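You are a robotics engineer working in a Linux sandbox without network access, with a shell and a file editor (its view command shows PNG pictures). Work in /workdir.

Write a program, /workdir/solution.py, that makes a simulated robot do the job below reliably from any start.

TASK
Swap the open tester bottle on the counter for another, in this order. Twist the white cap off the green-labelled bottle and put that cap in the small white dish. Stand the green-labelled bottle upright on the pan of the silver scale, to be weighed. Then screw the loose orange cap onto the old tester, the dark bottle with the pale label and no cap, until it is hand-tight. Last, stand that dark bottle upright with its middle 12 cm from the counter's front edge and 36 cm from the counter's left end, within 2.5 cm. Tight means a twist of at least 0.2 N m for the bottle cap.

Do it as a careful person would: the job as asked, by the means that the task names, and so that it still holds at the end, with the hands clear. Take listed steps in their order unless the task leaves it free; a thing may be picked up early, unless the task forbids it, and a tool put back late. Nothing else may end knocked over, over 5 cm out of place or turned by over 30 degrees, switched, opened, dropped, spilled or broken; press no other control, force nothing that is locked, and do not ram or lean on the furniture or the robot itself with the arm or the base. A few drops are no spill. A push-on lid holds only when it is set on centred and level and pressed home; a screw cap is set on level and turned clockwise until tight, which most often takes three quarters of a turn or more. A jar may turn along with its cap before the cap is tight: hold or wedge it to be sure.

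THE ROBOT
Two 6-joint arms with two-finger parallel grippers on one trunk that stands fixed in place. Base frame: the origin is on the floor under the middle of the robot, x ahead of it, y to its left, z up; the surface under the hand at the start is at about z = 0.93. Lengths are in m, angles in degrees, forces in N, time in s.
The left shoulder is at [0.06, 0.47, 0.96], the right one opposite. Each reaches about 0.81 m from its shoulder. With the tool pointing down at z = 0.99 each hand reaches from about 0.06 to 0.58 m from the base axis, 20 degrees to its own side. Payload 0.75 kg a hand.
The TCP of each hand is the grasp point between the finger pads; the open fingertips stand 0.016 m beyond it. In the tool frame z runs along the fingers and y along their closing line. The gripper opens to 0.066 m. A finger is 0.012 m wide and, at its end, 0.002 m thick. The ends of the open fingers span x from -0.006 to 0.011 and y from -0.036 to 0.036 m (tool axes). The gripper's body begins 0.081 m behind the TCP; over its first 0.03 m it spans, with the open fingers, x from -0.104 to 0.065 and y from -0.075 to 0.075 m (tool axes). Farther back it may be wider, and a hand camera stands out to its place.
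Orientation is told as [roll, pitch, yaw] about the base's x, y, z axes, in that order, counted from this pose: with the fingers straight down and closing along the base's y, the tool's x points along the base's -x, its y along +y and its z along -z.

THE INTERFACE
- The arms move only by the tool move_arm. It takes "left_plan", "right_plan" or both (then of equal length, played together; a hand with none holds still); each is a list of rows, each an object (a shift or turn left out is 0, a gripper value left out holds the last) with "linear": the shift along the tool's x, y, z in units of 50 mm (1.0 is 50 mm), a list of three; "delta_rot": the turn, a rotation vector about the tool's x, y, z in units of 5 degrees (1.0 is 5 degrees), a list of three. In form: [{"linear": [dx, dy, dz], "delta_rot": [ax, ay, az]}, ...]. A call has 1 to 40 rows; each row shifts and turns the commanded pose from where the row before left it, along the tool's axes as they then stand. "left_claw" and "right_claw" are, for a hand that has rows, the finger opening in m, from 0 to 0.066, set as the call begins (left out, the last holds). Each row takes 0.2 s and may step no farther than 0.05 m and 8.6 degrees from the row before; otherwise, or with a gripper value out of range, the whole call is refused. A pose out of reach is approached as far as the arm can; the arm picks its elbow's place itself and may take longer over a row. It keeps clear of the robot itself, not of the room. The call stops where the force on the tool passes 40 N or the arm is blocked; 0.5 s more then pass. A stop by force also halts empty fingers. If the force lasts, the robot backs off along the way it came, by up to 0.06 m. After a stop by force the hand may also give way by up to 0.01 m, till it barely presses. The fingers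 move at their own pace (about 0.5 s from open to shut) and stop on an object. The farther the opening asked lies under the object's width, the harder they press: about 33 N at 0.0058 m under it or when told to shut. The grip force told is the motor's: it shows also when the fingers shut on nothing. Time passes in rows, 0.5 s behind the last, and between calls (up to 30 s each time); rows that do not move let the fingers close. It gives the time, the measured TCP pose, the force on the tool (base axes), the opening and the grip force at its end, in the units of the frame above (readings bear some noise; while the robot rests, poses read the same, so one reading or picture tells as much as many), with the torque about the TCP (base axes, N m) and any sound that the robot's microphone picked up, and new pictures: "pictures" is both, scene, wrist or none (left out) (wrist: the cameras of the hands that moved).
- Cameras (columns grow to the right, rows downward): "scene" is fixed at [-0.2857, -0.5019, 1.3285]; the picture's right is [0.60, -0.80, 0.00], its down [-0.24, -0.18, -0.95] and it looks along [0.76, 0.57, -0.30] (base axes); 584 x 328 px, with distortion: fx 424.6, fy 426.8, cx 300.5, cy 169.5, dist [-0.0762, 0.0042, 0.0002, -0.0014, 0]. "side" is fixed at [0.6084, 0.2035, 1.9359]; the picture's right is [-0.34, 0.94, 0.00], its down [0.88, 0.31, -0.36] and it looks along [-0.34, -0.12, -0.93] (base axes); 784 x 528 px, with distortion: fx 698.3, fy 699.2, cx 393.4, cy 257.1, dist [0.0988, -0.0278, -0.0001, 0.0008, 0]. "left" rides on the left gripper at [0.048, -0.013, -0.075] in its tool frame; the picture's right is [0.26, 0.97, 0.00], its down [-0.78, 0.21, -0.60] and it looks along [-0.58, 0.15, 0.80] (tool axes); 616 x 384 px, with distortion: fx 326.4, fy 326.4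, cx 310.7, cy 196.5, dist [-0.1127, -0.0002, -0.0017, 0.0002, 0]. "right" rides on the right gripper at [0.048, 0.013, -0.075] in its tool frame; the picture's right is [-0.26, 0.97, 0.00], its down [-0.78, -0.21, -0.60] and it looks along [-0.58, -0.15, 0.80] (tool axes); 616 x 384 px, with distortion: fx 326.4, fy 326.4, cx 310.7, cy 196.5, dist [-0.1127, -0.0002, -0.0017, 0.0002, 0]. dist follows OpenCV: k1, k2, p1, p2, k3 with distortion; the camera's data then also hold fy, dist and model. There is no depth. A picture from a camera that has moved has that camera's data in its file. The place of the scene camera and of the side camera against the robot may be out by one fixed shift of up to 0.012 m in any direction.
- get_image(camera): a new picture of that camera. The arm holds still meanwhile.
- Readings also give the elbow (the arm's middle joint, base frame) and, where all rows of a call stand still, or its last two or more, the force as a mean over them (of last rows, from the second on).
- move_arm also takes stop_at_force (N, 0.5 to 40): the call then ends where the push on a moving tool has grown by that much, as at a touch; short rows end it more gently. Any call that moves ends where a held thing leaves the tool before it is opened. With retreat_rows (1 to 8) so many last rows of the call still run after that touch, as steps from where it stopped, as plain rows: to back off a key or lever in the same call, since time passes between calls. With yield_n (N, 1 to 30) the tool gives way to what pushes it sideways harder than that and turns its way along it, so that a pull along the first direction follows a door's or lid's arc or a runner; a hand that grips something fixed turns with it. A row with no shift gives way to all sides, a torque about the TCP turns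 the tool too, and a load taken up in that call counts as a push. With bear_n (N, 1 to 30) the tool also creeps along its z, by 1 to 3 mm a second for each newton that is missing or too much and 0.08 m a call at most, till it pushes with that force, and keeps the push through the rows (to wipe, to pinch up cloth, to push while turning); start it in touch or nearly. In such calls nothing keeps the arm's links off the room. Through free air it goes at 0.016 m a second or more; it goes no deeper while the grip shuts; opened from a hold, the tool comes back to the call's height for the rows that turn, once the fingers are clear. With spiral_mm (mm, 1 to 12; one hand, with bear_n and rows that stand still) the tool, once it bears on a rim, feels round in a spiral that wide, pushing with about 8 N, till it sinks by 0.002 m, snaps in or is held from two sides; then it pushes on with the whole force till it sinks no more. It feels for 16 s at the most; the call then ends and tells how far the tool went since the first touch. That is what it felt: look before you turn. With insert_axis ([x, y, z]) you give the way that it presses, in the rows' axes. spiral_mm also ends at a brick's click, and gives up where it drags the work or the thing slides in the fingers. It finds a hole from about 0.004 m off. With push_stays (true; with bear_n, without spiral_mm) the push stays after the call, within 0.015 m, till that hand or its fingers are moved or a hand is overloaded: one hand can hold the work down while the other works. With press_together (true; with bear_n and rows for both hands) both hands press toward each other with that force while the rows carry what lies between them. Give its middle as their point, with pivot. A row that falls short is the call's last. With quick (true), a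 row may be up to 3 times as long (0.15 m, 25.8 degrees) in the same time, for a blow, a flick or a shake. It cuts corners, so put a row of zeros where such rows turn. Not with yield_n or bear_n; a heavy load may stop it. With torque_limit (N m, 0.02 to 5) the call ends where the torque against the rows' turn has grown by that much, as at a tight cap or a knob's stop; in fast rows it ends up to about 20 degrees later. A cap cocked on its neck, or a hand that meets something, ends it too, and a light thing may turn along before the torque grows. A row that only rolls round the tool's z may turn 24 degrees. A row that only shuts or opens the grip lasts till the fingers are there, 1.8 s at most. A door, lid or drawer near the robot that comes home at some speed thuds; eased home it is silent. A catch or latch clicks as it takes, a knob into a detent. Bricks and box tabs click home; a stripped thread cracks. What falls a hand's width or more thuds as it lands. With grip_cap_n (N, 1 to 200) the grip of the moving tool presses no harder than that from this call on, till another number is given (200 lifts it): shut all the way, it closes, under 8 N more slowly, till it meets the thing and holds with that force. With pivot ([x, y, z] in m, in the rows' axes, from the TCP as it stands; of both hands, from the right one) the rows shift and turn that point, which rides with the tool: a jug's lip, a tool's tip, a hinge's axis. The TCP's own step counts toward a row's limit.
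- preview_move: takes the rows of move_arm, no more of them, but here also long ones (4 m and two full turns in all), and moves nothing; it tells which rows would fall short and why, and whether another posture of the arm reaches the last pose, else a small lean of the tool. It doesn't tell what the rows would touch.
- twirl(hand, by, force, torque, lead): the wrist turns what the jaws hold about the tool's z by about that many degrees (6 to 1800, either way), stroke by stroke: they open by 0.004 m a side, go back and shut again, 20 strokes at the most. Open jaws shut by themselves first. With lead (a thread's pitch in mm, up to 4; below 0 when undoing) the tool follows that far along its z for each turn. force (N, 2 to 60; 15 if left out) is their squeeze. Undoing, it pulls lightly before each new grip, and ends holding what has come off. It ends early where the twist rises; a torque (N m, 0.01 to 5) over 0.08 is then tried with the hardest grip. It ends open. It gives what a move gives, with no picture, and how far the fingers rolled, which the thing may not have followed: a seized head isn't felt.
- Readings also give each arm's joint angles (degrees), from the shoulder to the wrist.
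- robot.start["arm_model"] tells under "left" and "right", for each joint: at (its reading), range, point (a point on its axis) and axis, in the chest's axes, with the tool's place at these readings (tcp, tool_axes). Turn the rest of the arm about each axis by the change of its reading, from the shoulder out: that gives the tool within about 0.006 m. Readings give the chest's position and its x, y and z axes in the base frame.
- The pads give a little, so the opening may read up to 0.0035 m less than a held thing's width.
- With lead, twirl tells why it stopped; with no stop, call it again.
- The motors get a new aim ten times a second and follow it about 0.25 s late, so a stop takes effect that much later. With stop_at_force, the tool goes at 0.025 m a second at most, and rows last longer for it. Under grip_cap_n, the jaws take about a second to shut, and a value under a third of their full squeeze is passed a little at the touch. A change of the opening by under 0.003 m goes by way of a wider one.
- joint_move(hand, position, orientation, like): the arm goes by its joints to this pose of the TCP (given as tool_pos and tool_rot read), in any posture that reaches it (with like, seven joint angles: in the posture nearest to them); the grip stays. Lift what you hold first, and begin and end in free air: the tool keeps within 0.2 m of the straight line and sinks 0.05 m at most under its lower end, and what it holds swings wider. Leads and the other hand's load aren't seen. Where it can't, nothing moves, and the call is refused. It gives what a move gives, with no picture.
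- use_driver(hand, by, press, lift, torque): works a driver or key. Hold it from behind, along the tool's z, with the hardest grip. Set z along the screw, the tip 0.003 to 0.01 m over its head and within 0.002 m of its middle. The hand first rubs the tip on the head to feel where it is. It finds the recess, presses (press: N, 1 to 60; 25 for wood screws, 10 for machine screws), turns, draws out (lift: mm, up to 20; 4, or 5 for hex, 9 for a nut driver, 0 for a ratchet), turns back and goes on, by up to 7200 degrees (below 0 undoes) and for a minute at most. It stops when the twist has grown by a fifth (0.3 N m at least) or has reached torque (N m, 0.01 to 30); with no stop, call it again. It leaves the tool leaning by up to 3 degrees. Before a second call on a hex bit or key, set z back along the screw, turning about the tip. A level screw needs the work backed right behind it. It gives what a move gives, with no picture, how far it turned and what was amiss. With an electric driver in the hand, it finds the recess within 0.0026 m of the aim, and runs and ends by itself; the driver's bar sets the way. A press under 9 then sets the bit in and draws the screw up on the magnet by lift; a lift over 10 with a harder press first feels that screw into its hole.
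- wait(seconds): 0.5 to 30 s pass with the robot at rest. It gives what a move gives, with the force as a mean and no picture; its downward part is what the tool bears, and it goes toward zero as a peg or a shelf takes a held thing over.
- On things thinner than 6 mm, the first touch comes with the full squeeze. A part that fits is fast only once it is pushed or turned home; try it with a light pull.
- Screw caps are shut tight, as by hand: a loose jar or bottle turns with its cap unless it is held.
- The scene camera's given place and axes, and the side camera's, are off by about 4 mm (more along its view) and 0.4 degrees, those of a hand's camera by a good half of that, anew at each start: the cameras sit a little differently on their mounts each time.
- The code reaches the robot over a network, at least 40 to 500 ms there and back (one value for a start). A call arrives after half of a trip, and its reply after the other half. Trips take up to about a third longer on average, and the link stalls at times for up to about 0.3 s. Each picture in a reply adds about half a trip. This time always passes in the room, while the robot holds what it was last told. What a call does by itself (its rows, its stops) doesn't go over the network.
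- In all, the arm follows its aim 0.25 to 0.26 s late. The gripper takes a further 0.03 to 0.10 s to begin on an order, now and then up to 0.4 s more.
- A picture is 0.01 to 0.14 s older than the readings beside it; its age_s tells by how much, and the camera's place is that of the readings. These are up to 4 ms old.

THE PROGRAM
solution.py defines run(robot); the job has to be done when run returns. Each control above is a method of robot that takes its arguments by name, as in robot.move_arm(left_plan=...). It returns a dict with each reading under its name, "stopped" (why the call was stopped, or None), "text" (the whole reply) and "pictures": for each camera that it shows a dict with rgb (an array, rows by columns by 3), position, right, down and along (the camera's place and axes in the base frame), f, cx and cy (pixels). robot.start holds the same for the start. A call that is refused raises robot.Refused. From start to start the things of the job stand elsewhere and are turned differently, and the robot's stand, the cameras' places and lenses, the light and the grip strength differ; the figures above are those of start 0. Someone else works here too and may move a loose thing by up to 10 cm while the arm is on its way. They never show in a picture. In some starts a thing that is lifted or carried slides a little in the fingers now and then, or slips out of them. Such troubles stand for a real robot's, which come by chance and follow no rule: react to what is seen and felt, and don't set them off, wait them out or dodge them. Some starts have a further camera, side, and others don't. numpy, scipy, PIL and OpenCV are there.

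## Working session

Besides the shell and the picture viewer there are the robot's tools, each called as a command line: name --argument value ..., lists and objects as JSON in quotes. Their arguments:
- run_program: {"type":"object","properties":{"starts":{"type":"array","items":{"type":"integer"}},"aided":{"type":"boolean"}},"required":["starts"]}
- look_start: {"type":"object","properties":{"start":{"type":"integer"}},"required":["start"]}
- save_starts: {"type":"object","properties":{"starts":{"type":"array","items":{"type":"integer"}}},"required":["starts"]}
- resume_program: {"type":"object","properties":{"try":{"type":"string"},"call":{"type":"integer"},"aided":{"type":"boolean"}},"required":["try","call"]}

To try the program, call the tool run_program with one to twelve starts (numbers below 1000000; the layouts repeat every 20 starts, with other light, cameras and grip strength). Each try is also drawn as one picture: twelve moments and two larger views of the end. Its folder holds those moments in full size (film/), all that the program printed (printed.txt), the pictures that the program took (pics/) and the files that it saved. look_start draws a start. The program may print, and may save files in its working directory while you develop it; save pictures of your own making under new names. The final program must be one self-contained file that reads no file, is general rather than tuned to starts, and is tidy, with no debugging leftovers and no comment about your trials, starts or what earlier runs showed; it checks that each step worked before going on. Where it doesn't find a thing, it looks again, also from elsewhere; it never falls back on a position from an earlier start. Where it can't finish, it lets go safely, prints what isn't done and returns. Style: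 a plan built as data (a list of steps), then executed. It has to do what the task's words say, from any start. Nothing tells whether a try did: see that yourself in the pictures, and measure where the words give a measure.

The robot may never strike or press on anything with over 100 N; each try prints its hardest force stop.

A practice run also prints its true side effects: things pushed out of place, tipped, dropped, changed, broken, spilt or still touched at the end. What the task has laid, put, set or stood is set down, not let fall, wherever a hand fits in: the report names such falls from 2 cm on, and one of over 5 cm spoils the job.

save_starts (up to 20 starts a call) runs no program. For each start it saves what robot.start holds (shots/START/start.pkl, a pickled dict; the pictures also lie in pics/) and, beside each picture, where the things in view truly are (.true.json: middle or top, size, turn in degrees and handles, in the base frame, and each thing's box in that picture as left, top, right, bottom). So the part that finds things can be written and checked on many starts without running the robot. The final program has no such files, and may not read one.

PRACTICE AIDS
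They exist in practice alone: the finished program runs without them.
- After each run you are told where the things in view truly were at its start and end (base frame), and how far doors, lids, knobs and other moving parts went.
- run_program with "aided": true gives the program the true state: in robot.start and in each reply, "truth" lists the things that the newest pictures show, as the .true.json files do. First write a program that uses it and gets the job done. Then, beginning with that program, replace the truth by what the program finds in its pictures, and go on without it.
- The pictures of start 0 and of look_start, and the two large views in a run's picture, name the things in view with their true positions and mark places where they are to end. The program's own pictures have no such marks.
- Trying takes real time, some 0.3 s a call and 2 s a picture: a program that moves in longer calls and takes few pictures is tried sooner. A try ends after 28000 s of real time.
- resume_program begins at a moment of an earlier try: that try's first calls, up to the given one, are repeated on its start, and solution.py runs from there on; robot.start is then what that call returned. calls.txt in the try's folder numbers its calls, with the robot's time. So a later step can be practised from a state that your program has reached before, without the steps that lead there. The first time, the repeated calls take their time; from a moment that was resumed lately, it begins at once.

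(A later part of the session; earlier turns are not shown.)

```bash
cd /workdir; cat src/e_world.py
```

```text
# ---------------------------------------------------------------- the things and where they are

UPRIGHT = np.eye(3)
SEARCH_MIDDLE, SEARCH_REACH = np.array([0.48, 0, COUNTER_Z]), np.array([0.27, 0.6])
# Spreads of a pose's turn and shift: standing, lying anyhow on the counter, and as one uncalibrated picture shows it.
STANDING = [0.001, 0.001, 0, 0.01, 0.01, 0.0002]
FLAT = [0, 0, 0.05, 0.01, 0.01, 0]
ROUGH = [0.04] * 3 + [0.005] * 3
SLIDING = [0.02, 0.05, 0, 0.003, 0.0005, 0.003]  # of a thing between the fingers, in the tool's axes


class Thing:
    """A thing's shape and its place, which is either in the room or in a hand."""

    def __init__(self, name, shape, belief, spreads=STANDING):
        self.name, self.shape, self.belief, self.spreads = name, shape, belief, spreads
        self.base, self.arm, self.seen, self.ground = None, None, False, COUNTER_Z

    def put(self, pose, spreads=None, arm=None):
        """Start anew from this pose: in the base frame or, with an arm, in its tool's axes."""
        if self.arm:
            self.arm.load = None
        self.base, self.arm = Frame(self.belief, *pose, self.belief.add(spreads or self.spreads)), arm
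        if arm:
            arm.load = self

    def frame(self):
        return self.base.within(self.arm.hand()) if self.arm else self.base

    def pose(self):
        return composed(self.arm.pose(), self.base.local()) if self.arm else self.base.local()

    @property
    def at(self):
        return self.pose()[1]

    def point(self, local):
        axes, origin = self.pose()
        return origin + axes @ local


class World:
    """What the hands' cameras have shown of the things and the arms."""

    def __init__(self, robot):
        self.belief, self.arms = Belief(), []
        self.arms += [Arm(robot, name, self.belief, self.arms) for name in ("left", "right")]
        self.green = Thing("green-labelled bottle", GREEN_CAPPED, self.belief)
        self.dark = Thing("dark bottle", DARK_OPEN, self.belief)
        self.white = Thing("white cap", WHITE_CAP, self.belief)
        self.orange = Thing("orange cap", ORANGE_CAP, self.belief)
        self.dish = Thing("dish", DISH, self.belief)
        self.scale = Thing("scale", SCALE, self.belief, FLAT)
        self.counter = Thing("counter", Counter(), self.belief, FLAT)

    @property
    def things(self):
        """The things whose places are known; a cap on its bottle counts as part of that."""
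        every = self.green, self.dark, self.white, self.orange, self.dish, self.scale, self.counter
        return [thing for thing in every if thing.base]

    def pictures(self, *arms):
        reply = arms[0].call("move_arm", pictures="wrist", **{arm.name + "_plan": [STILL] for arm in arms})
        return [self.picture(arm, reply["pictures"][arm.name]) for arm in arms]

    def picture(self, arm, shot):
        """Empty, wide open fingers show how the camera sits on the hand; what they cover is left out."""
        hand, fingers = arm.hand(), Fingers(arm.opening)
        picture = Picture(shot, arm.camera.within(hand))
        if not self.counter.base:
            sighting = Sighting(picture, fingers, "fingers", hand, masked=False)
            sighting.snap(picture.nudged(fingers, hand.pose(), [0.005] * 3, masked=False), [0.004] * 3 + [0.003] * 3)
            if sighting.sure:
                self.belief.fit([sighting], 2, keep=True)
        picture.mask(fingers, hand.pose())
        return picture

    def block(self, picture):
        """Tell the picture what may hide what."""
        picture.solids = [(thing.name, thing.shape, thing.pose()) for thing in self.things]
        picture.solids += [("hand", Fingers(arm.opening), arm.pose()) for arm in self.arms if picture.frame.parent.arm is not arm]

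    def sight(self, picture, thing, reach):
        """Look for a thing close to where it should be."""
        sighting, pose = Sighting(picture, thing.shape, thing.name, thing.frame()), thing.frame().pose()
        if thing is self.counter:
            return sighting.snap(pose, [0.01] * 3 + [0.004] * 3, (8, 4, 2))
        reach = [0.005] * 3 if thing.arm else [reach, reach, 0.005]
        return sighting.snap(picture.nudged(thing.shape, pose, reach, thing.name), ROUGH)

    def sightings(self, pictures, reach):
        for picture in pictures:
            self.block(picture)
        every = [self.sight(picture, thing, reach) for picture in pictures for thing in self.things]
        return [sighting for sighting in every if sighting.sure]

    def refit(self, sightings, tolerances=(6, 2)):
        for tolerance in tolerances:
            self.belief.fit(sightings, tolerance)

    def candidates(self, picture, thing, middle, reach):
        """Fitted sightings of the best places for a thing in one picture."""
        self.block(picture)
        shape = TARE_KEY if thing is self.scale else thing.shape
        places = picture.search(shape, (UPRIGHT, middle), reach, thing.name)[:3]
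        found = [Sighting(picture, shape, thing.name).snap(pose, ROUGH) for score, pose in places if score > 0.15]
        if thing is self.scale:
            found = [self.scale_around(key) for key in found if key.quality > 0.4]
        return [sighting for sighting in found if sighting.sure]

    def scale_around(self, key):
        """Turn the scale's outline about its tare key till it fits."""
        poses = [(axes, key.pose[1] - axes @ (TARE_AT * [1, 1, 0])) for axes in map(turn, np.outer(np.arange(180), 2 * DEG * EZ))]
        points = SCALE.outline(EZ)
        pose = max(poses, key=lambda p: key.picture.scores(points, p, np.zeros((1, 3)))[0])
        return Sighting(key.picture, SCALE, self.scale.name).snap(pose, ROUGH, (8, 5, 3, 2))

    def find(self, thing, pictures, middle=SEARCH_MIDDLE, reach=SEARCH_REACH, agree=0.03):
        """Put the thing where most pictures agree on it; gives their sightings, none if it doesn't show."""
        found = [self.candidates(picture, thing, middle, reach) for picture in pictures]

        def backers(sighting):
            near = ([s for s in own if apart(s.pose[1], sighting.pose[1]) < agree] for own in found)
            return [max(own, key=lambda s: s.weight) for own in near if own]

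        best = max((backers(s) for own in found for s in own), key=lambda b: sum(s.weight for s in b), default=[])
        if sum(s.quality - 0.35 for s in best) < 0.25:
            return []
        axes, origin = max(best, key=lambda s: s.weight).pose
        thing.put((turn(EZ * bearing(axes[:, 0])), np.r_[origin[:2], middle[2]]), np.add(thing.spreads, [0, 0, 0, agree, agree, 0]).tolist())
        for sighting in best:
            sighting.frame = thing.frame()
        return best

    def find_counter(self, pictures):
        """Slide each of the two edges over the pictures: the front one before the things, the left one beside them."""
        places = np.array([thing.at for thing in self.things])
        nearest, leftmost = places[:, 0].min(), places[:, 1].max()
        corner = np.array([nearest, leftmost, COUNTER_Z])
        for edge, way, span in (FRONT_EDGE, -EX, 0.35), (LEFT_EDGE, EY, 0.5):
            shifts = np.outer(np.arange(0.03, span, 0.0015), way)
            total = np.zeros(len(shifts))
            for picture in pictures:
                inside = (corner + shifts - picture.frame.pose()[1]) @ way > -0.02
                total += inside * picture.scores(edge, (UPRIGHT, corner), shifts)
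            if total.max() < 0.3:
                return False
            corner = corner + shifts[total.argmax()]
        self.counter.put((UPRIGHT, corner))
        return True

    def take_stock(self, pictures):
        """Find what is still missing in all pictures so far; gives the things that don't show."""
        sightings = self.sightings(pictures, 0.025)
        self.refit(sightings)
        wanted = self.green, self.dark, self.orange, self.dish, self.scale
        for thing in wanted:
            if not thing.base:
                sightings += self.find(thing, pictures, agree=0.07 if len(self.things) < 2 else 0.04)
                self.refit(sightings, (30, 8, 2))
        if self.things:
            self.refit(self.sightings(pictures, 0.02))
            if not self.counter.base:
                self.find_counter(pictures)
        return [thing for thing in (*wanted, self.counter) if not thing.base]

    def keep(self, sightings):
        """Make these sightings part of the belief."""
        self.refit(sightings)
        self.belief.fit([sighting.match(3) for sighting in sightings], 1.2, keep=True)

    def look(self, *arms):
        """Bring the belief up to date with new pictures. A thing that no longer fits its place gets a new one."""
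        pictures = self.pictures(*arms)
        for arm in self.arms:
            if arm.load:
                arm.load.put(arm.load.base.local(), SLIDING, arm)
        sightings = self.sightings(pictures, 0.012)
        self.refit(sightings)
        for thing in self.things:
            own = [sighting for sighting in sightings if sighting.name == thing.name]
            thing.seen = bool(own)
            if own and not thing.arm and thing is not self.counter and min(s.misfit() for s in own) > 2.5:
                thing.put(thing.pose())
                for sighting in own:
                    sighting.frame = thing.frame()
        self.keep(sightings)
        return pictures

    def locate(self, thing, *arms):
        """Look for a thing where it was and, failing that, all round that place; tells whether it shows."""
        pictures = self.look(*arms)
        if not thing.seen:
            sightings = self.find(thing, pictures, thing.at, np.array([0.12, 0.12]))
            thing.seen = bool(sightings)
            self.keep(sightings)
        return thing.seen

    def gap(self, points, but=(), arm=None):
        """How near these points come to the other things and, if they are an arm's, to the other hand."""
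        gaps = [thing.shape.gap(seen_from(thing.pose(), (UPRIGHT, points))[1]) for thing in self.things if thing not in but]
        return min(gaps + [cdist(points, other.skin()).min() for other in self.arms if arm and other is not arm and other.load])
```

```bash
cd /workdir; cat src/f_hands.py src/g_job.py
```

```text
# ---------------------------------------------------------------- taking, carrying and setting down

CRUISE_Z = COUNTER_Z + 0.18  # with the TCP this high, the fingers pass over everything
VIEW_Z, VIEW_TILT = COUNTER_Z + 0.22, 24 * DEG
SIDE_TILT = 78 * DEG


@dataclass
class Grasp:
    """The point at `height` on a thing's axis comes to lie at `inside` (tool axes); the hand comes from `hover` back."""
    arm: Arm
    height: float
    inside: np.ndarray
    width: float
    tilt: float
    spin: float = 0.0
    hover: float = 0.09

    def stance(self, foot, back=0.0):
        return self.arm.backed(self.arm.bringing(self.inside, foot + self.height * EZ, self.tilt, self.spin), back)

    def reaches(self, foot):
        return min(self.arm.spare(self.stance(foot + lift * EZ, back)) for lift, back in ((0, 0), (0, self.hover), (0.04, 0))) > SPARE

    def skin(self, foot):
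        """Points on the hand as it comes to a thing that stands there."""
        return np.vstack([self.arm.skin(self.stance(foot, back)) for back in np.linspace(0, self.hover, 3)])


def top_grasp(arm, shape, tilt, spin=0.0):
    """A bottle is taken by its body, above its middle; a loose cap with the fingertips."""
    if shape.height > 0.05:
        return Grasp(arm, 0.052, np.array([0.0025, 0, 0.007]), 2 * shape.radius, tilt, spin, 0.1)
    return Grasp(arm, 0.002 + 0.004 * np.sin(tilt), np.array([0.001, 0, 0.0155]), 2 * shape.radius, tilt, spin, 0.06)


def side_grasp(arm, shape):
    return Grasp(arm, 0.051, np.array([0, 0, 0.007]), 2 * shape.radius, SIDE_TILT, hover=0.07)


def raised(arm, stance):
    return arm.drawn_in(shifted(stance, max(CRUISE_Z - stance[2], 0) * EZ))


def travel(arm, stance, claw=OPEN):
    """Take an empty hand up, over everything and down to a stance."""
    up, over = raised(arm, arm.stance()), raised(arm, stance)
    bends = [arm.wrist_bend(between) for between in np.linspace(up, over, 9)]
    if arm.adrift or min(bends) < 10 * DEG and max(bends) > -5 * DEG:
        arm.follow(up)
        arm.swing(shifted(over, 0.03 * EZ) if arm.spare(shifted(over, 0.03 * EZ)) > SPARE else over)
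        arm.follow(over, stance, claw=claw)
    else:
        arm.follow(up, over, stance, claw=claw)
    if arm.stopped:
        raise Trouble(f"the {arm.name} hand met something on its way")


def view_stance(arm, point, aside=0.0):
    """From here the hand's camera sees that point clear of the fingers."""
    out = max(apart(point, arm.shoulder) - 0.16, 0.2)
    place = arm.shoulder + out * level(bearing(point - arm.shoulder) + aside)
    return arm.drawn_in(stance_at(np.r_[place[:2], VIEW_Z], VIEW_TILT))


def inward(arm, degrees, out):
    """The point on the counter that far from the arm's shoulder, turned from straight ahead toward the other arm."""
    return np.r_[arm.shoulder[:2], COUNTER_Z] + out * level(-np.sign(arm.shoulder[1]) * degrees * DEG)


def park(arm):
    stance = view_stance(arm, inward(arm, 25, 0.42))
    if arm.miss(stance) > 0.03:
        travel(arm, stance)


def free_arms(world, point):
    """The empty arms, the nearest to that point first."""
    return sorted((arm for arm in world.arms if not arm.load), key=lambda arm: apart(point, arm.shoulder))


def seek(world, thing):
    """See a thing anew with a free hand, from one place after another if need be."""
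    for arm in free_arms(world, thing.at):
        for aside in 0, 0.3, -0.3:
            travel(arm, view_stance(arm, thing.at, aside))
            if world.locate(thing, arm):
                return arm
        park(arm)
    raise Trouble(f"the {thing.name} is not to be seen")


def approach(world, thing, grasp):
    """Bring the open fingers round a thing, looking at it on the way."""
    arm, planned = grasp.arm, thing.at
    travel(arm, grasp.stance(thing.at, grasp.hover))
    for back in grasp.hover / 2, 0:
        if not world.locate(thing, arm) or apart(thing.at, planned) > 0.02:
            arm.follow(arm.backed(arm.stance(), grasp.hover - 2 * back))
            raise Trouble(f"the {thing.name} is not where it was")
        arm.settle(grasp.stance(thing.at, grasp.hover if back else grasp.hover / 2), 0.004, 2)
        arm.follow(grasp.stance(thing.at, back))
    arm.settle(grasp.stance(thing.at))


def close_on(arm, width):
    """Shut the fingers; tells whether they hold something that wide."""
    arm.set_claw(0)
    return -0.006 < arm.opening - width < 0.003


def take(world, thing, grasp):
    arm = grasp.arm
    approach(world, thing, grasp)
    if not close_on(arm, grasp.width):
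        let_go(arm, grasp.hover)
        raise Trouble(f"the fingers missed the {thing.name}")
    axes, origin = seen_from(arm.pose(), thing.pose())
    thing.put((axes, origin - EY * (origin + grasp.height * axes[:, 2])), SLIDING, arm)


def let_go(arm, back, claw=OPEN):
    """Open the fingers and draw them back. What they held stands where they had it."""
    thing = arm.load
    if thing:
        thing.put((UPRIGHT, np.r_[thing.at[:2], thing.ground]))
    arm.set_claw(claw)
    arm.follow(arm.drawn_in(arm.backed(arm.stance(), back)))


def still_holding(arm):
    thing = arm.load
    if arm.opening < 2 * thing.shape.radius - 0.012:
        thing.put((UPRIGHT, np.r_[thing.at[:2], COUNTER_Z]))
        thing.ground = COUNTER_Z
        raise Trouble(f"the {thing.name} slipped out of the fingers")


def carry(world, arm, foot, tilt, spin, above=0.02):
    """Bring the held thing over a place, no higher than it takes to clear what is in between."""
    thing, start = arm.load, arm.stance()
    end = arm.bringing(thing.base.local()[1], foot, tilt, spin)
    for height in max(thing.at[2] + 0.02, foot[2] + above) + np.arange(0, 0.13, 0.01):
        path = [arm.drawn_in(shifted(s, (height - z) * EZ)) for s, z in ((start, thing.at[2]), (end, foot[2]))]
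        if world.gap(np.vstack([arm.skin(between) for between in np.linspace(*path, 14)]), [thing], arm) > 0.012:
            break
    arm.follow(*path, pace=0.015)
    still_holding(arm)


def set_down(arm, foot, tilt, spin):
    """Lower the held thing till it rests with its foot at that point."""
    thing = arm.load
    axes, origin = thing.base.local()
    stance = arm.bringing(origin, foot, tilt, spin)
    lowest = (thing.shape.skin() @ (arm.pose_at(stance)[0] @ axes).T)[:, 2].min()
    stance = shifted(stance, -lowest * EZ)
    arm.follow(shifted(stance, 0.008 * EZ), pace=0.01)
    arm.settle(shifted(stance, 0.008 * EZ), 0.003, 2)
    for depth in 0.005, 0.009, 0.013:
        arm.follow(shifted(stance, -depth * EZ), pace=0.005, learn=False)
        if arm.stance()[2] > stance[2] - depth + 0.003:
            break
    still_holding(arm)
    thing.ground = foot[2]


def best_top_grasp(world, thing, places, arms):
    """The steepest grasp from above with room for the hand at each of these places."""
    tilts = np.arange(20 if thing.shape.height > 0.05 else 0, 51, 5) * DEG
    grasps = [top_grasp(arm, thing.shape, tilt) for arm in arms for tilt in tilts]
    grasps = [grasp for grasp in grasps if all(map(grasp.reaches, places))]

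    def merit(grasp):
        room = min(world.gap(grasp.skin(place), [thing], grasp.arm) for place in places)
        return min(room, 0.015) - 0.01 * grasp.tilt

    return max(grasps, key=merit, default=None)


def move(world, thing, place):
    """Take a thing from above and stand it at the point that `place` gives."""
    grasp = best_top_grasp(world, thing, [thing.at, place()], free_arms(world, thing.at))
    if not grasp:
        raise Trouble(f"no hand reaches both the {thing.name} and its place")
    arm = grasp.arm
    for other in free_arms(world, thing.at):
        if other is not arm:
            park(other)
    take(world, thing, grasp)
    carry(world, arm, place(), grasp.tilt, grasp.spin)
    set_down(arm, place(), grasp.tilt, grasp.spin)
    let_go(arm, grasp.hover)
    if not world.locate(thing, arm):
        seek(world, thing)
    return arm


# ---------------------------------------------------------------- the job

# Survey views: degrees inward of straight ahead, distance of the point looked at, spin of the hand in degrees.
FIRST_VIEWS = [(3, 0.42, 0), (35, 0.48, 0), (58, 0.62, 25), (55, 0.55, -30)]
MORE_VIEWS = [(-15, 0.45, 0), (20, 0.6, 20), (45, 0.7, 0), (70, 0.65, 0)]
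STROKE = 90 * DEG
THREAD_RISE = 0.0045  # how far a cap rises from tight to free
CAP_WIDTH = 0.041


class Job:
    def __init__(self, robot):
        self.world = World(robot)
        self.twister = self.holder = None

    def survey(self):
        world, pictures = self.world, []
        for views in FIRST_VIEWS, MORE_VIEWS:
            for arm in world.arms:
                park(arm)
            for arm in world.arms:
                for degrees, out, spin in views:
                    stance = view_stance(arm, inward(arm, degrees, out))
                    stance[SPIN] = -np.sign(arm.shoulder[1]) * spin * DEG
                    travel(arm, stance)
                    pictures += world.pictures(arm)
                park(arm)
            missing = world.take_stock(pictures)
            if not missing:
                return world.keep(world.sightings(pictures, 0.012))
        raise Trouble("not found: " + ", ".join(thing.name for thing in missing))

    def goal(self):
        return self.world.counter.point(np.array([GOAL_FROM_FRONT, -GOAL_FROM_LEFT, 0]))

    def work_spot(self, bottle, other):
        """A free spot where one hand reaches a cap from straight above and the other its bottle from the side."""
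        world, options = self.world, []
        spots = [world.counter.point(np.array([x, -y, 0])) for x in np.arange(0.06, 0.21, 0.02) for y in np.arange(0.06, 0.9, 0.02)]
        for twister, holder in world.arms, world.arms[::-1]:
            for spot in spots:
                near, far = apart(spot, twister.shoulder), apart(spot, holder.shoulder)
                if 0.3 < near < 0.475 and 0.56 < far < 0.72 and (bottle is world.green or apart(spot, self.goal()) > 0.06):
                    room = min(world.gap(side_grasp(holder, bottle.shape).skin(spot), but=[bottle]),
                               world.gap(bottle.shape.skin() + spot, but=[bottle]) - 0.02)
                    merit = min(room, 0.04) - 0.1 * (abs(near - 0.44) + abs(far - 0.64)) - 0.05 * apart(other.at, twister.shoulder)
                    options.append((merit, spot, twister, holder))
        if not options:
            raise Trouble("there is no spot that both hands reach")
        _, spot, self.twister, self.holder = max(options, key=lambda option: option[0])
        return spot

    def middle_spin(self, foot):
        """The twister's spin that has its small camera, not its rail or block, toward the holding hand."""
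        spin = wrapped(bearing(foot - self.twister.shoulder) - bearing(foot - self.holder.shoulder))
        limit = self.twister.limits[5, 1] - STROKE / 2 - 12 * DEG
        return np.clip(spin, -limit, limit)

    def bring_to_work(self, bottle, other):
        spot = self.work_spot(bottle, other)
        park(move(self.world, bottle, lambda: spot))

    def hold(self, bottle):
        park(self.twister)
        take(self.world, bottle, side_grasp(self.holder, bottle.shape))

    def cap_grasp(self, bottle, height, way):
        """The twister's grasp at the start of a stroke; `way` is 1 to tighten and -1 to undo."""
        return Grasp(self.twister, height, np.zeros(3), CAP_WIDTH, 0, self.middle_spin(bottle.at) - way * STROKE / 2, 0.06)

    def stroke(self, grasp, way, **options):
        arm = grasp.arm
        arm.follow(spun(arm.stance(), grasp.spin + way * STROKE), learn=False, **options)

    def regrip(self, bottle, grasp):
        arm = grasp.arm
        arm.set_claw(grasp.width + 0.012)
        arm.follow(grasp.stance(bottle.at))
        arm.settle(grasp.stance(bottle.at), 0.0018, 3)
        if not close_on(arm, grasp.width):
            raise Trouble(f"the fingers lost the cap of the {bottle.name}")

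    def comes_off(self):
        """Pull lightly: a free cap lets the twister rise and leaves the holder behind."""
        twister, holder = self.twister, self.holder
        stance, held_at = twister.stance(), holder.stance()[2]
        twister.follow(shifted(stance, 0.012 * EZ), pace=0.004, learn=False)
        free = (twister.stance()[2] - stance[2]) - (holder.stance()[2] - held_at) > 0.006
        if not free:
            twister.follow(stance, pace=0.004, learn=False)
        return free

    def uncap(self):
        world, bottle, arm = self.world, self.world.green, self.twister
        grasp = self.cap_grasp(bottle, 0.097, -1)
        approach(world, bottle, grasp)
        for count in range(1, 15):
            self.regrip(bottle, grasp)
            self.stroke(grasp, -1)
            cap = seen_from(arm.pose(), (UPRIGHT, bottle.point((WHITE_CAP_Z + THREAD_RISE) * EZ)))
            if count >= 6 and self.comes_off():
                bottle.shape = GREEN_BODY
                world.white.put((cap[0], cap[1] * EZ), SLIDING, arm)
                return
        raise Trouble("the white cap does not come off")

    def cap_to_dish(self):
        world, arm = self.world, self.twister

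        def floor():
            return world.dish.point(DISH_FLOOR * EZ)

        inside = world.white.base.local()[1]
        stances = [arm.bringing(inside, floor(), tilt, spin) for tilt in np.arange(0, 36, 3) * DEG
                   for spin in np.arange(-90, 91, 30) * DEG]
        stances = [stance for stance in stances if arm.spare(shifted(stance, 0.05 * EZ)) > SPARE]
        best = max(stances, key=lambda s: min(world.gap(arm.skin(s), [world.white, world.dish], arm), 0.03)
                   - 0.1 * s[TILT] - 0.002 * abs(s[SPIN]))
        carry(world, arm, floor(), *best[TILT:], above=0.045)
        world.locate(world.dish, arm)
        set_down(arm, floor(), *best[TILT:])
        let_go(arm, 0.08, CAP_WIDTH + 0.01)
        world.locate(world.white, arm)
        park(arm)

    def stand(self, bottle, place):
        """Stand the held bottle at a place: by the holder if it can, else by a new grasp from above."""
        world, arm = self.world, self.holder
        grasp = side_grasp(arm, bottle.shape)
        if grasp.reaches(place()) and arm.wrist_bend(grasp.stance(place() + 0.03 * EZ)) < -4 * DEG \
                and world.gap(grasp.skin(place()), [bottle, world.scale]) > 0.012:
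            carry(world, arm, place(), grasp.tilt, 0)
            set_down(arm, place(), grasp.tilt, 0)
            let_go(arm, grasp.hover)
        else:
            let_go(arm, grasp.hover)
            arm = move(world, bottle, place)
        park(arm)

    def fetch_cap(self):
        """If the twister can't take the loose cap from straight above, bring it nearer."""
        world, cap = self.world, self.world.orange
        grasp = top_grasp(self.twister, cap.shape, 0)
        if not grasp.reaches(cap.at):
            spots = [world.counter.point(np.array([x, -y, 0])) for x in np.arange(0.06, 0.36, 0.02) for y in np.arange(0.06, 0.9, 0.02)]
            spots = [spot for spot in spots if 0.35 < apart(spot, self.twister.shoulder) < 0.49 and apart(spot, world.dark.at) > 0.14
                     and apart(spot, self.holder.shoulder) > apart(world.dark.at, self.holder.shoulder)]
            spot = max(spots, key=lambda s: min(world.gap(grasp.skin(s), [cap]), world.gap(cap.shape.skin() + s, [cap]), 0.025)
                       - 0.05 * apart(s, cap.at))
            park(move(world, cap, lambda: spot))

    def set_cap_on(self):
        world, arm, cap, bottle = self.world, self.twister, self.world.orange, self.world.dark
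        take(world, cap, top_grasp(arm, cap.shape, 0))
        spin = self.cap_grasp(bottle, 0, 1).spin

        def over_neck(height):
            return arm.bringing(cap.base.local()[1], bottle.point((bottle.shape.height + height) * EZ), 0, spin)

        carry(world, arm, bottle.point(bottle.shape.height * EZ), 0, spin, above=0.03)
        world.look(arm, self.holder)
        arm.follow(over_neck(0.008), pace=0.008)
        world.look(arm, self.holder)
        arm.settle(over_neck(0.005), 0.0012, 6)
        self.report("over", over_neck(0))
        arm.follow(over_neck(-0.011), pace=0.003, learn=False)
        self.report("down", over_neck(0))
```

```bash
cd /workdir; cat dev/mk.py dev/harness.py dev/hooks.py dev/x_a.py dev/replay.py dev/lib.py
```

```text
import sys;sys.path.insert(0,'/workdir/dev')
import core
parts=sys.argv[1]; src=core.build(None if parts=='all' else parts)
for f in sys.argv[2:]: src+=open(f'/workdir/dev/{f}.py').read()
open('/workdir/solution.py','w').write(src); compile(src,'s','exec')


# ---- development only
import pickle, time, traceback
np.set_printoptions(precision=3, suppress=True, linewidth=170)
LOG = []
class Proxy:
    def __init__(s, robot):
        s._r = robot; s.start = robot.start; s.Refused = robot.Refused; LOG.append(('start', {}, robot.start))
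    def __getattr__(s, n):
        f = getattr(s._r, n)
        def g(**k):
            r = f(**k); LOG.append((n, k, r))
            note = [l for l in r.get('text', '').split('\n') if not l.startswith(('left_', 'right_', 'chest', 't:')) and l.strip() and 'joints allow' not in l and not l.startswith(('picture','Picture'))]
            if note and not r.get('pictures') or r.get('stopped'): print('   #', len(LOG) - 1, n, r.get('stopped'), [l[:200] for l in note])
            return r
        return g
_run = run
def run(robot):
    t = time.process_time()
    try: _run(Proxy(robot))
    except Exception: print(traceback.format_exc())
    finally:
        pickle.dump(LOG, open('log.pkl', 'wb')); print('calls', len(LOG), 'pics', sum(len(r['pictures']) for _, _, r in LOG), 'cpu', round(time.process_time() - t))


def truth_report(W):
    r=LOG[-1][2]; out=[]
    for t in r.get('truth',[]):
        k={'spirulina bottle':W.green,'lutein bottle':W.dark,'sample dish':W.dish}.get(t['name'])
        if t['name']=='bottle cap':
            c=[x for x in(W.orange,W.white) if x.base and apart(x.at,t['centre'])<.03]; k=c[0] if c else None
        if k: out.append(f"{k.name[:3]}{'*'*k.seen} {np.round((k.point(EZ*t['size'][2]/2*(not t['tilt']))-t['centre'])*1e3,0)} t{t['tilt']}")
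    return ' '.join(out)
_look=World.look
def look(W,*arms):
    p=_look(W,*arms); print('look',len(LOG)-1,[a.name[0] for a in arms],truth_report(W)); return p
World.look=look
def state(tag,a):
    r=LOG[-1][2]; s=a.stance(); print(tag,len(LOG)-1,a.name[0],s[:3],np.degrees(s[3:]).round(1),'open',a.opening,a.grip,'F',r[a.name+'_ft_force'],'M',r[a.name+'_moment'])
def cap(W,a):
    a.play([STILL],pictures='both'); print('   caps',[(t['name'][:3],t['centre'],t['yaw'],t['tilt']) for t in LOG[-1][2]['truth'] if 'tilt' in t and 'centre' in t and apart(t['centre'],a.stance()[:3])<.03])

def report(J,tag,st):
    a=J.twister; print(tag,((a.stance()-st)[:3]*1e3).round(1),J.world.orange.base.local()[1]*1e3,J.world.orange.base.local()[0][:,2]/DEG); state(tag,a); cap(J.world,a)
Job.report=report
def run(robot):
    J=Job(robot); W=J.world; J.survey()
    J.bring_to_work(W.green,W.dish); J.hold(W.green); J.uncap(); state('off',J.twister); J.cap_to_dish()
    J.stand(W.green,lambda:W.scale.point(PAN_MIDDLE))
    J.bring_to_work(W.dark,W.orange); J.fetch_cap(); J.hold(W.dark); J.set_cap_on()
    T=J.twister; g=J.cap_grasp(W.dark,T.stance()[2]-COUNTER_Z,1); W.orange.put(W.orange.pose())
    for i in range(8):
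        out=[]
        for k in range(1,7):
            T.follow(spun(T.stance(),g.spin+k*STROKE/6),learn=False); out.append(float(T.moment[2]))
            if T.moment[2]>.4: break
        print(out); state('stroke',T); cap(W,T)
        if T.moment[2]>.4: break
        J.regrip(W.dark,g)
    T.set_claw(.06); cap(W,T)
"""replay.py RUN idx,idx,... [own]: feeds the logged replies to the run's (or the present) program and draws the looks"""
import sys;sys.path.insert(0,'/workdir/dev')
import lib,core,os,types,pickle,numpy as np,cv2,io,contextlib
def replay(d,src=None,want=(),quiet=True,hook=None):
    L=lib.loadlog(d); src=src or open(f'/workdir/runs/{d}/solution.py').read()
    m=types.ModuleType('sol'); sys.modules['sol']=m; exec(compile(src,'sol','exec'),m.__dict__)
    class Done(BaseException): pass
    class R:
        start=L[0][2]; i=0
        class Refused(Exception): pass
        def __getattr__(s,n):
            def f(**k):
                R.i+=1
                if R.i>=len(L) or (want and R.i>max(want)): raise Done
                if L[R.i][0]!=n or bool(L[R.i][1].get('pictures'))!=bool(k.get('pictures')): sys.stderr.write(f'diverged at {R.i}\n'); raise Done
                return L[R.i][2]
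            return f
    ims=[];labels=[]
    keep=m.World.keep
    def kept(W,S,*a,**k):
        keep(W,S,*a,**k)
        if R.i in want:
            for p in W._last:
                W.block(p); al=[W.sight(p,t,.012) for t in W.things]
                sys.stderr.write(f'{R.i} '+' '.join(f'{s.name[:3]} q{s.quality:.2f} n{s.count}/{s.shown}' for s in al if s.shown)+'\n')
                ims.append(draw(p,al)); labels.append(R.i)
            if hook: hook(m,W,R.i)
    pics=m.World.pictures
    def pictures(W,*a,**k): W._last=pics(W,*a,**k); return W._last
    m.World.keep=kept; m.World.pictures=pictures
    os.chdir('/tmp'); m.pickle=types.SimpleNamespace(dump=lambda *a:0)
    try:
        with contextlib.redirect_stdout(io.StringIO() if quiet else sys.stdout): m.run(R())
    except Done: pass
    return ims,labels
def draw(p,S,z=2):
    im=cv2.resize(lib.gam(p.rgb,.7),None,fx=z,fy=z,interpolation=cv2.INTER_CUBIC)
    k=cv2.resize(p.clear,None,fx=z,fy=z)<.5; im[k,2]=np.minimum(im[k,2],215)+40
    for s in S:
        if not len(s.points): continue
        for u,w in zip(p.place(s.points,s.frame.pose())[1],s.strength):
            if abs(u).max()<2000: cv2.circle(im,tuple(int(round(a*16)) for a in (u+.5)*z-.5),36,(255,0,0) if w else (255,255,0),-1,cv2.LINE_AA,4)
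    return im
if __name__=='__main__':
    src=core.build()+''.join(open(f'/workdir/dev/{f}.py').read() for f in sys.argv[3:]) if sys.argv[3:] else None
    ims,labels=replay(sys.argv[1],src,[int(a) for a in sys.argv[2].split(',')])
    lib.sheet(ims,'a',min(len(ims),2),760,labels)
import pickle,json,glob,numpy as np,cv2
from scipy.spatial.transform import Rotation as Rot
from scipy.optimize import least_squares
np.set_printoptions(precision=4,suppress=True,linewidth=170)
def load(i): return pickle.load(open(f'/workdir/shots/{i}/start.pkl','rb'))
def truth(i,c): return json.load(open(f'/workdir/shots/{i}/pics/000_{c}.true.json'))['things']
def camR(p):
    R=np.array([p['right'],p['down'],p['along']],float).T
    u,_,v=np.linalg.svd(R); return u@v
def proj(p,X,R=None,t=None):
    R=camR(p) if R is None else R; t=np.array(p['position']) if t is None else t
    c=(np.asarray(X,float)-t)@R
    x,y=c[...,0]/c[...,2],c[...,1]/c[...,2]
    k1,k2,p1,p2,k3=p['dist']; r2=x*x+y*y; s=1+k1*r2+k2*r2*r2+k3*r2**3
    xd=x*s+2*p1*x*y+p2*(r2+2*x*x); yd=y*s+p1*(r2+2*y*y)+2*p2*x*y
    return np.stack([p['f']*xd+p['cx'],p['fy']*yd+p['cy']],-1)
def ray(p,uv):
    K=np.array([[p['f'],0,p['cx']],[0,p['fy'],p['cy']],[0,0,1]])
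    n=cv2.undistortPointsIter(np.asarray(uv,float).reshape(-1,1,2),K,np.array(p['dist']),None,None,(3,50,1e-9)).reshape(-1,2)
    return np.c_[n,np.ones(len(n))]
def onz(p,uv,z):
    d=ray(p,uv)@camR(p).T; t=np.array(p['position'])
    return t+d*((z-t[2])/d[:,2])[:,None]
A=np.linspace(0,2*np.pi,48,endpoint=False)
def ring(c,r,z): return np.c_[c[0]+r*np.cos(A),c[1]+r*np.sin(A),np.full(len(A),z)]
def gam(im,g=0.6): return (255*(im/255.)**g).astype(np.uint8)
def loadlog(d): return pickle.load(open(f'/workdir/runs/{d}/log.pkl','rb'))
def sheet(ims,name,cols=4,w=480,labels=None):
    out=[]
    for i,im in enumerate(ims):
        im=cv2.resize(np.ascontiguousarray(im[:,:,::-1]),(w,int(w*im.shape[0]/im.shape[1])),interpolation=cv2.INTER_AREA if w<im.shape[1] else cv2.INTER_CUBIC)
        cv2.putText(im,str(labels[i] if labels else i),(5,18),0,0.55,(0,255,255),2); out.append(im)
    h=max(i.shape[0] for i in out)
    out=[cv2.copyMakeBorder(i,0,h-i.shape[0],0,0,0) for i in out]
    while len(out)%cols: out.append(out[0]*0)
    cv2.imwrite(f'/workdir/v/{name}.png',np.vstack([np.hstack(out[j:j+cols]) for j in range(0,len(out),cols)]))
```

```bash
cd /workdir; cat runs/010_start0/printed.txt | cut -c1-260; ls runs/010_start0; python3 dev/replay.py 010_start0 141,143
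```

```text
look 26 ['r'] gre* [3. 1. 0.] t0 dis [2. 0. 0.] t0 dar* [ 4.  1. -0.] t0 ora* [3. 0. 0.] t0
look 28 ['r'] gre* [3. 1. 0.] t0 dis [2. 1. 0.] t0 dar* [ 4.  1. -0.] t0 ora* [3. 1. 0.] t0
look 37 ['r'] gre* [2. 1. 0.] t0 dis [2. 1. 0.] t0 dar [ 4.  1. -0.] t0 ora* [3. 1. 0.] t0
look 42 ['l'] gre* [ 3. -0.  0.] t0 dis [ 3. -0.  0.] t0 dar* [ 6. -1. -0.] t0 ora [ 5. -1.  0.] t0
look 45 ['l'] gre* [ 4. -1.  0.] t0 dis [ 3. -1.  0.] t0 dar* [ 6. -1. -0.] t0 ora* [ 5. -1.  0.] t0
look 49 ['r'] gre* [ 3. -1.  0.] t0 dis [ 3. -1.  0.] t0 dar [ 6. -1. -0.] t0 ora [ 5. -2.  0.] t0
look 52 ['r'] gre* [ 4. -2.  1.] t0 dis [ 3. -1.  0.] t0 dar [ 6. -1. -0.] t0 ora [ 5. -2.  0.] t0
off 79 r [ 0.333 -0.121  1.039] [-0.1 72.5] open 0.0396 32.2 F [-10.0, -13.8, -8.2] M [0.4, -0.21, -0.02]
look 81 ['r'] gre* [ 5. -1.  1.] t0 whi* [ 5. -1. -2.] t0 dis [ 3. -0.  0.] t0 dar* [ 6. -1. -0.] t0 ora* [ 5. -1.  0.] t0
look 87 ['r'] gre* [ 4.  0. -0.] t0 whi [ 4. -1.  3.] t0 dis* [ 4. -1.  0.] t0 dar* [ 6. -0. -0.] t0 ora* [ 5. -1.  0.] t0
look 98 ['r'] gre* [7. 3. 0.] t0 whi [ 4. -1.  3.] t0 dis [ 3. -1.  0.] t0 dar* [ 5. -0. -0.] t0 ora* [ 4. -1.  0.] t0
look 100 ['r'] gre [6. 3. 0.] t0 whi [ 4. -1.  3.] t0 dis [ 3. -1.  0.] t0 dar* [ 4. -1. -0.] t0 ora* [ 3. -1.  0.] t0
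look 110 ['r'] gre* [6. 3. 0.] t0 whi [ 4. -1.  3.] t0 dis* [ 3. -1.  0.] t0 dar* [ 4. -1. -0.] t0 ora* [ 3. -1.  0.] t0
look 113 ['r'] gre [6. 3. 0.] t0 whi [ 4. -1.  3.] t0 dis [ 3. -1.  0.] t0 dar [ 3. -1. -0.] t0 ora* [ 3. -1.  0.] t0
look 116 ['r'] gre [6. 3. 0.] t0 whi [ 4. -1.  3.] t0 dis [ 3. -1.  0.] t0 dar [ 3. -1. -0.] t0 ora* [ 3. -0.  0.] t0
look 124 ['r'] gre [6. 3. 0.] t0 whi [ 4. -1.  3.] t0 dis [ 3. -0.  0.] t0 dar [ 3. -1. -0.] t0 ora* [ 0. -1.  1.] t0
look 129 ['l'] gre [6. 3. 0.] t0 whi [ 4. -1.  3.] t0 dis [ 3. -1.  0.] t0 dar* [ 3. -1. -0.] t0 ora* [ 1. -0.  1.] t0
look 131 ['l'] gre [6. 3. 0.] t0 whi [ 4. -1.  3.] t0 dis [ 3. -1.  0.] t0 dar* [ 3. -1. -0.] t0 ora [ 1. -0.  1.] t0
look 135 ['r'] gre [6. 3. 0.] t0 whi [ 4. -1.  3.] t0 dis [ 3. -0.  0.] t0 dar [ 3.  0. -0.] t0 ora* [ 2. -0.  1.] t0
look 137 ['r'] gre [6. 3. 0.] t0 whi [ 4. -1.  3.] t0 dis [ 3. -0.  0.] t0 dar [ 3.  0. -0.] t0 ora* [ 2. -0.  1.] t0
look 141 ['r', 'l'] gre [6. 3. 0.] t0 whi [ 4. -1.  3.] t0 dis [ 3. -0.  0.] t0 dar* [ 3.  1. -2.] t0 ora* [ 2.  0. -5.] t1
look 143 ['r', 'l'] gre [6. 3. 0.] t0 whi [ 4. -1.  3.] t0 dis [ 3. -0.  0.] t0 dar* [ 3.  1. -2.] t0 ora* [ 2.  1. -5.] t1
over [-1.5 -1.2  1.1] [ 1.475  0.282 18.447] [  0.469   0.396 -57.292]
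over 149 r [ 0.298 -0.114  1.045] [-0.8 72.9] open 0.0397 33.6 F [1.4, 2.2, 0.7] M [0.29, -0.32, 0.0]
   caps [('lut', [0.295, -0.114, 0.979], -73.0, 1), ('bot', [0.294, -0.115, 1.031], -136.0, 1)]
down [-1.1 -0.9 -0.8] [ 1.475  0.282 18.447] [  0.469   0.396 -57.292]
down 151 r [ 0.296 -0.115  1.043] [ 1.  72.9] open 0.0397 32.8 F [8.7, 13.0, 13.9] M [-0.9, 0.72, -0.02]
   caps [('lut', [0.293, -0.114, 0.979], -73.0, 1), ('bot', [0.293, -0.115, 1.029], -136.0, 1)]
[0.09, 0.09, 0.08, 0.05, 0.07, 0.1]
stroke 158 r [ 0.295 -0.116  1.042] [  1.2 162.9] open 0.0397 32.9 F [-4.1, -6.4, -5.8] M [0.46, 0.15, 0.1]
   caps [('lut', [0.294, -0.115, 0.98], -73.0, 1), ('bot', [0.293, -0.115, 1.029], 134.0, 1)]
[0.09, 0.11, 0.1, 0.09, 0.08, 0.11]
stroke 170 r [ 0.3   -0.113  1.041] [ -0.1 162.9] open 0.0395 32.7 F [-9.2, -15.3, -1.1] M [0.27, -0.27, 0.11]
   caps [('lut', [0.297, -0.113, 0.979], -73.0, 0), ('bot', [0.297, -0.113, 1.027], 44.0, 0)]
[0.1, 0.06, 0.08, 0.07, 0.1, 0.09]
stroke 181 r [ 0.3   -0.111  1.039] [ -0.4 162.9] open 0.04 33.3 F [-7.2, -11.3, 0.5] M [0.07, -0.18, 0.09]
   caps [('lut', [0.297, -0.113, 0.979], -73.0, 1), ('bot', [0.297, -0.113, 1.026], -45.0, 1)]
[0.08, 0.07, 0.07, 0.08, 0.08, 0.08]
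stroke 191 r [ 0.297 -0.113  1.043] [  0.1 163.2] open 0.0396 32.9 F [-1.1, -3.7, -4.9] M [0.23, -0.53, 0.08]
   caps [('lut', [0.294, -0.115, 0.98], -73.0, 1), ('bot', [0.294, -0.114, 1.027], -135.0, 1)]
[0.06, 0.08, 0.09, 0.1, 0.27, 0.48]
stroke 202 r [ 0.297 -0.112  1.041] [ -0.3 161.8] open 0.0397 32.7 F [-9.3, -13.1, -0.4] M [0.43, -0.4, 0.48]
   caps [('lut', [0.294, -0.114, 0.979], -73.0, 0), ('bot', [0.294, -0.114, 1.025], 136.0, 0)]
   caps [('lut', [0.294, -0.114, 0.979], -73.0, 0), ('bot', [0.294, -0.114, 1.025], 136.0, 0)]
calls 206 pics 51 cpu 24
calls.txt
film
film.png
log.pkl
pics
printed.txt
solution.py141 dar q0.33 n2/2 ora q0.50 n23/27 dis q0.62 n9/9 sca q0.54 n10/11 cou q0.83 n19/19
141 dar q0.48 n43/74 ora q0.31 n13/20
143 dar q0.00 n0/1 ora q0.48 n23/27 dis q0.58 n9/9 sca q0.33 n2/2 cou q0.79 n15/15
143 dar q0.48 n44/74 ora q0.38 n14/20
```

View /workdir/v/a.png

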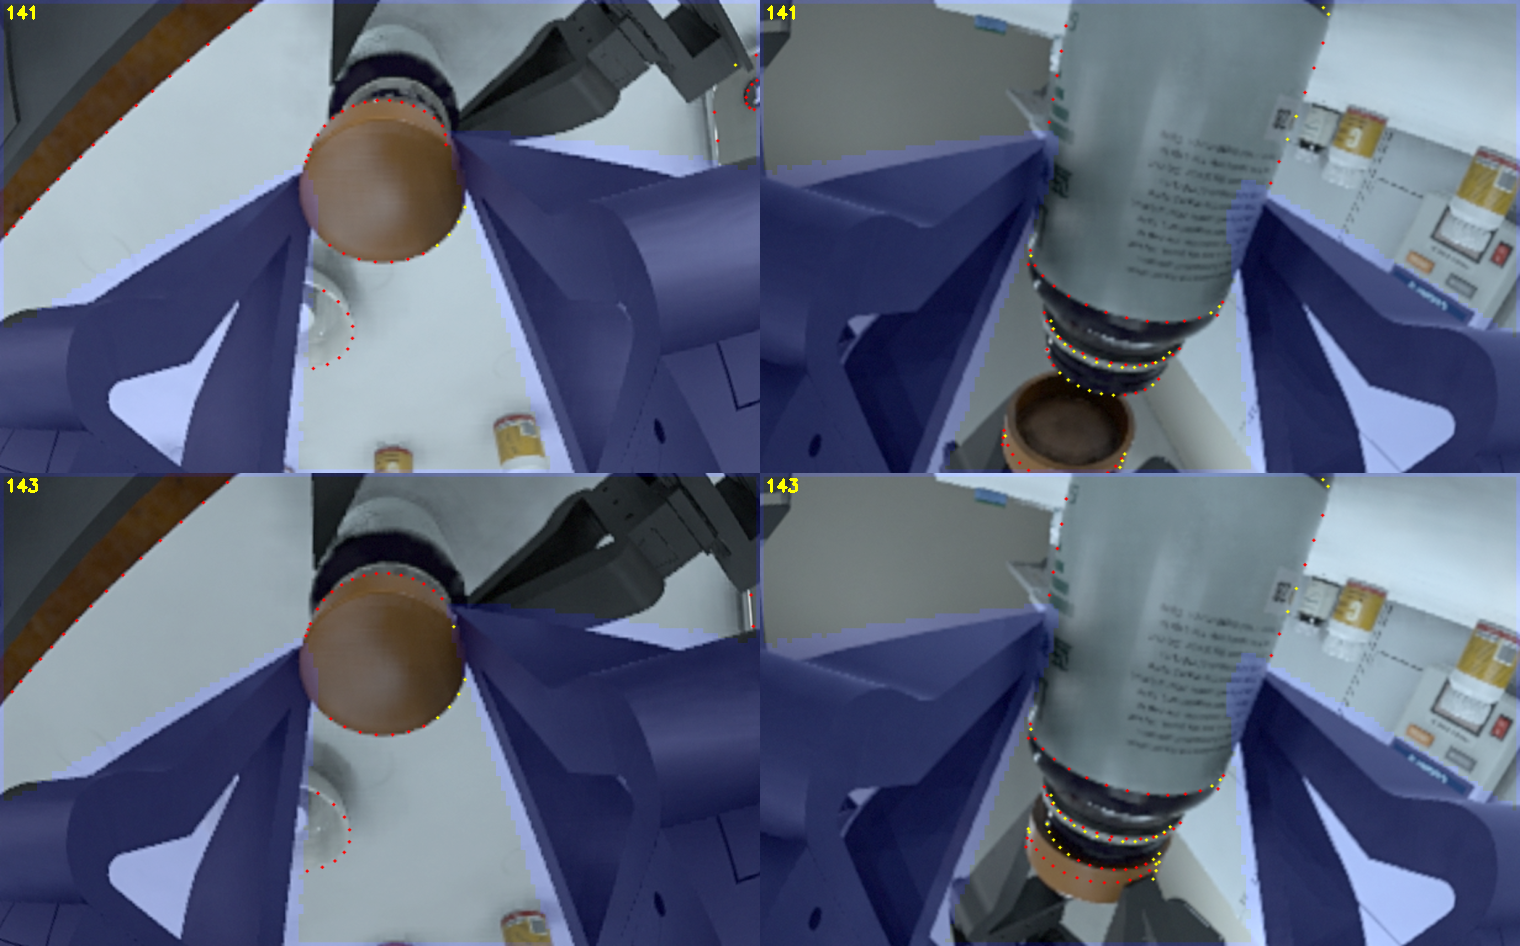

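```bash
cd /workdir; python3 dev/replay.py 010_start0 81,87,113,116,124,135
```

```text
81 gre q0.54 n25/31 dar q0.69 n36/41 whi q0.76 n16/17 ora q0.75 n38/38 dis q0.61 n9/10
81 gre q0.54 n25/31 dar q0.69 n36/41 whi q0.76 n16/17 ora q0.75 n38/38 dis q0.61 n9/10
87 gre q0.51 n23/28 dar q0.69 n38/44 ora q0.74 n38/38 dis q0.74 n15/16
87 gre q0.51 n23/28 dar q0.69 n38/44 ora q0.74 n38/38 dis q0.74 n15/16
113 ora q0.63 n37/38
116 ora q0.61 n38/38
124 ora q0.62 n37/38
135 ora q0.55 n18/18
```

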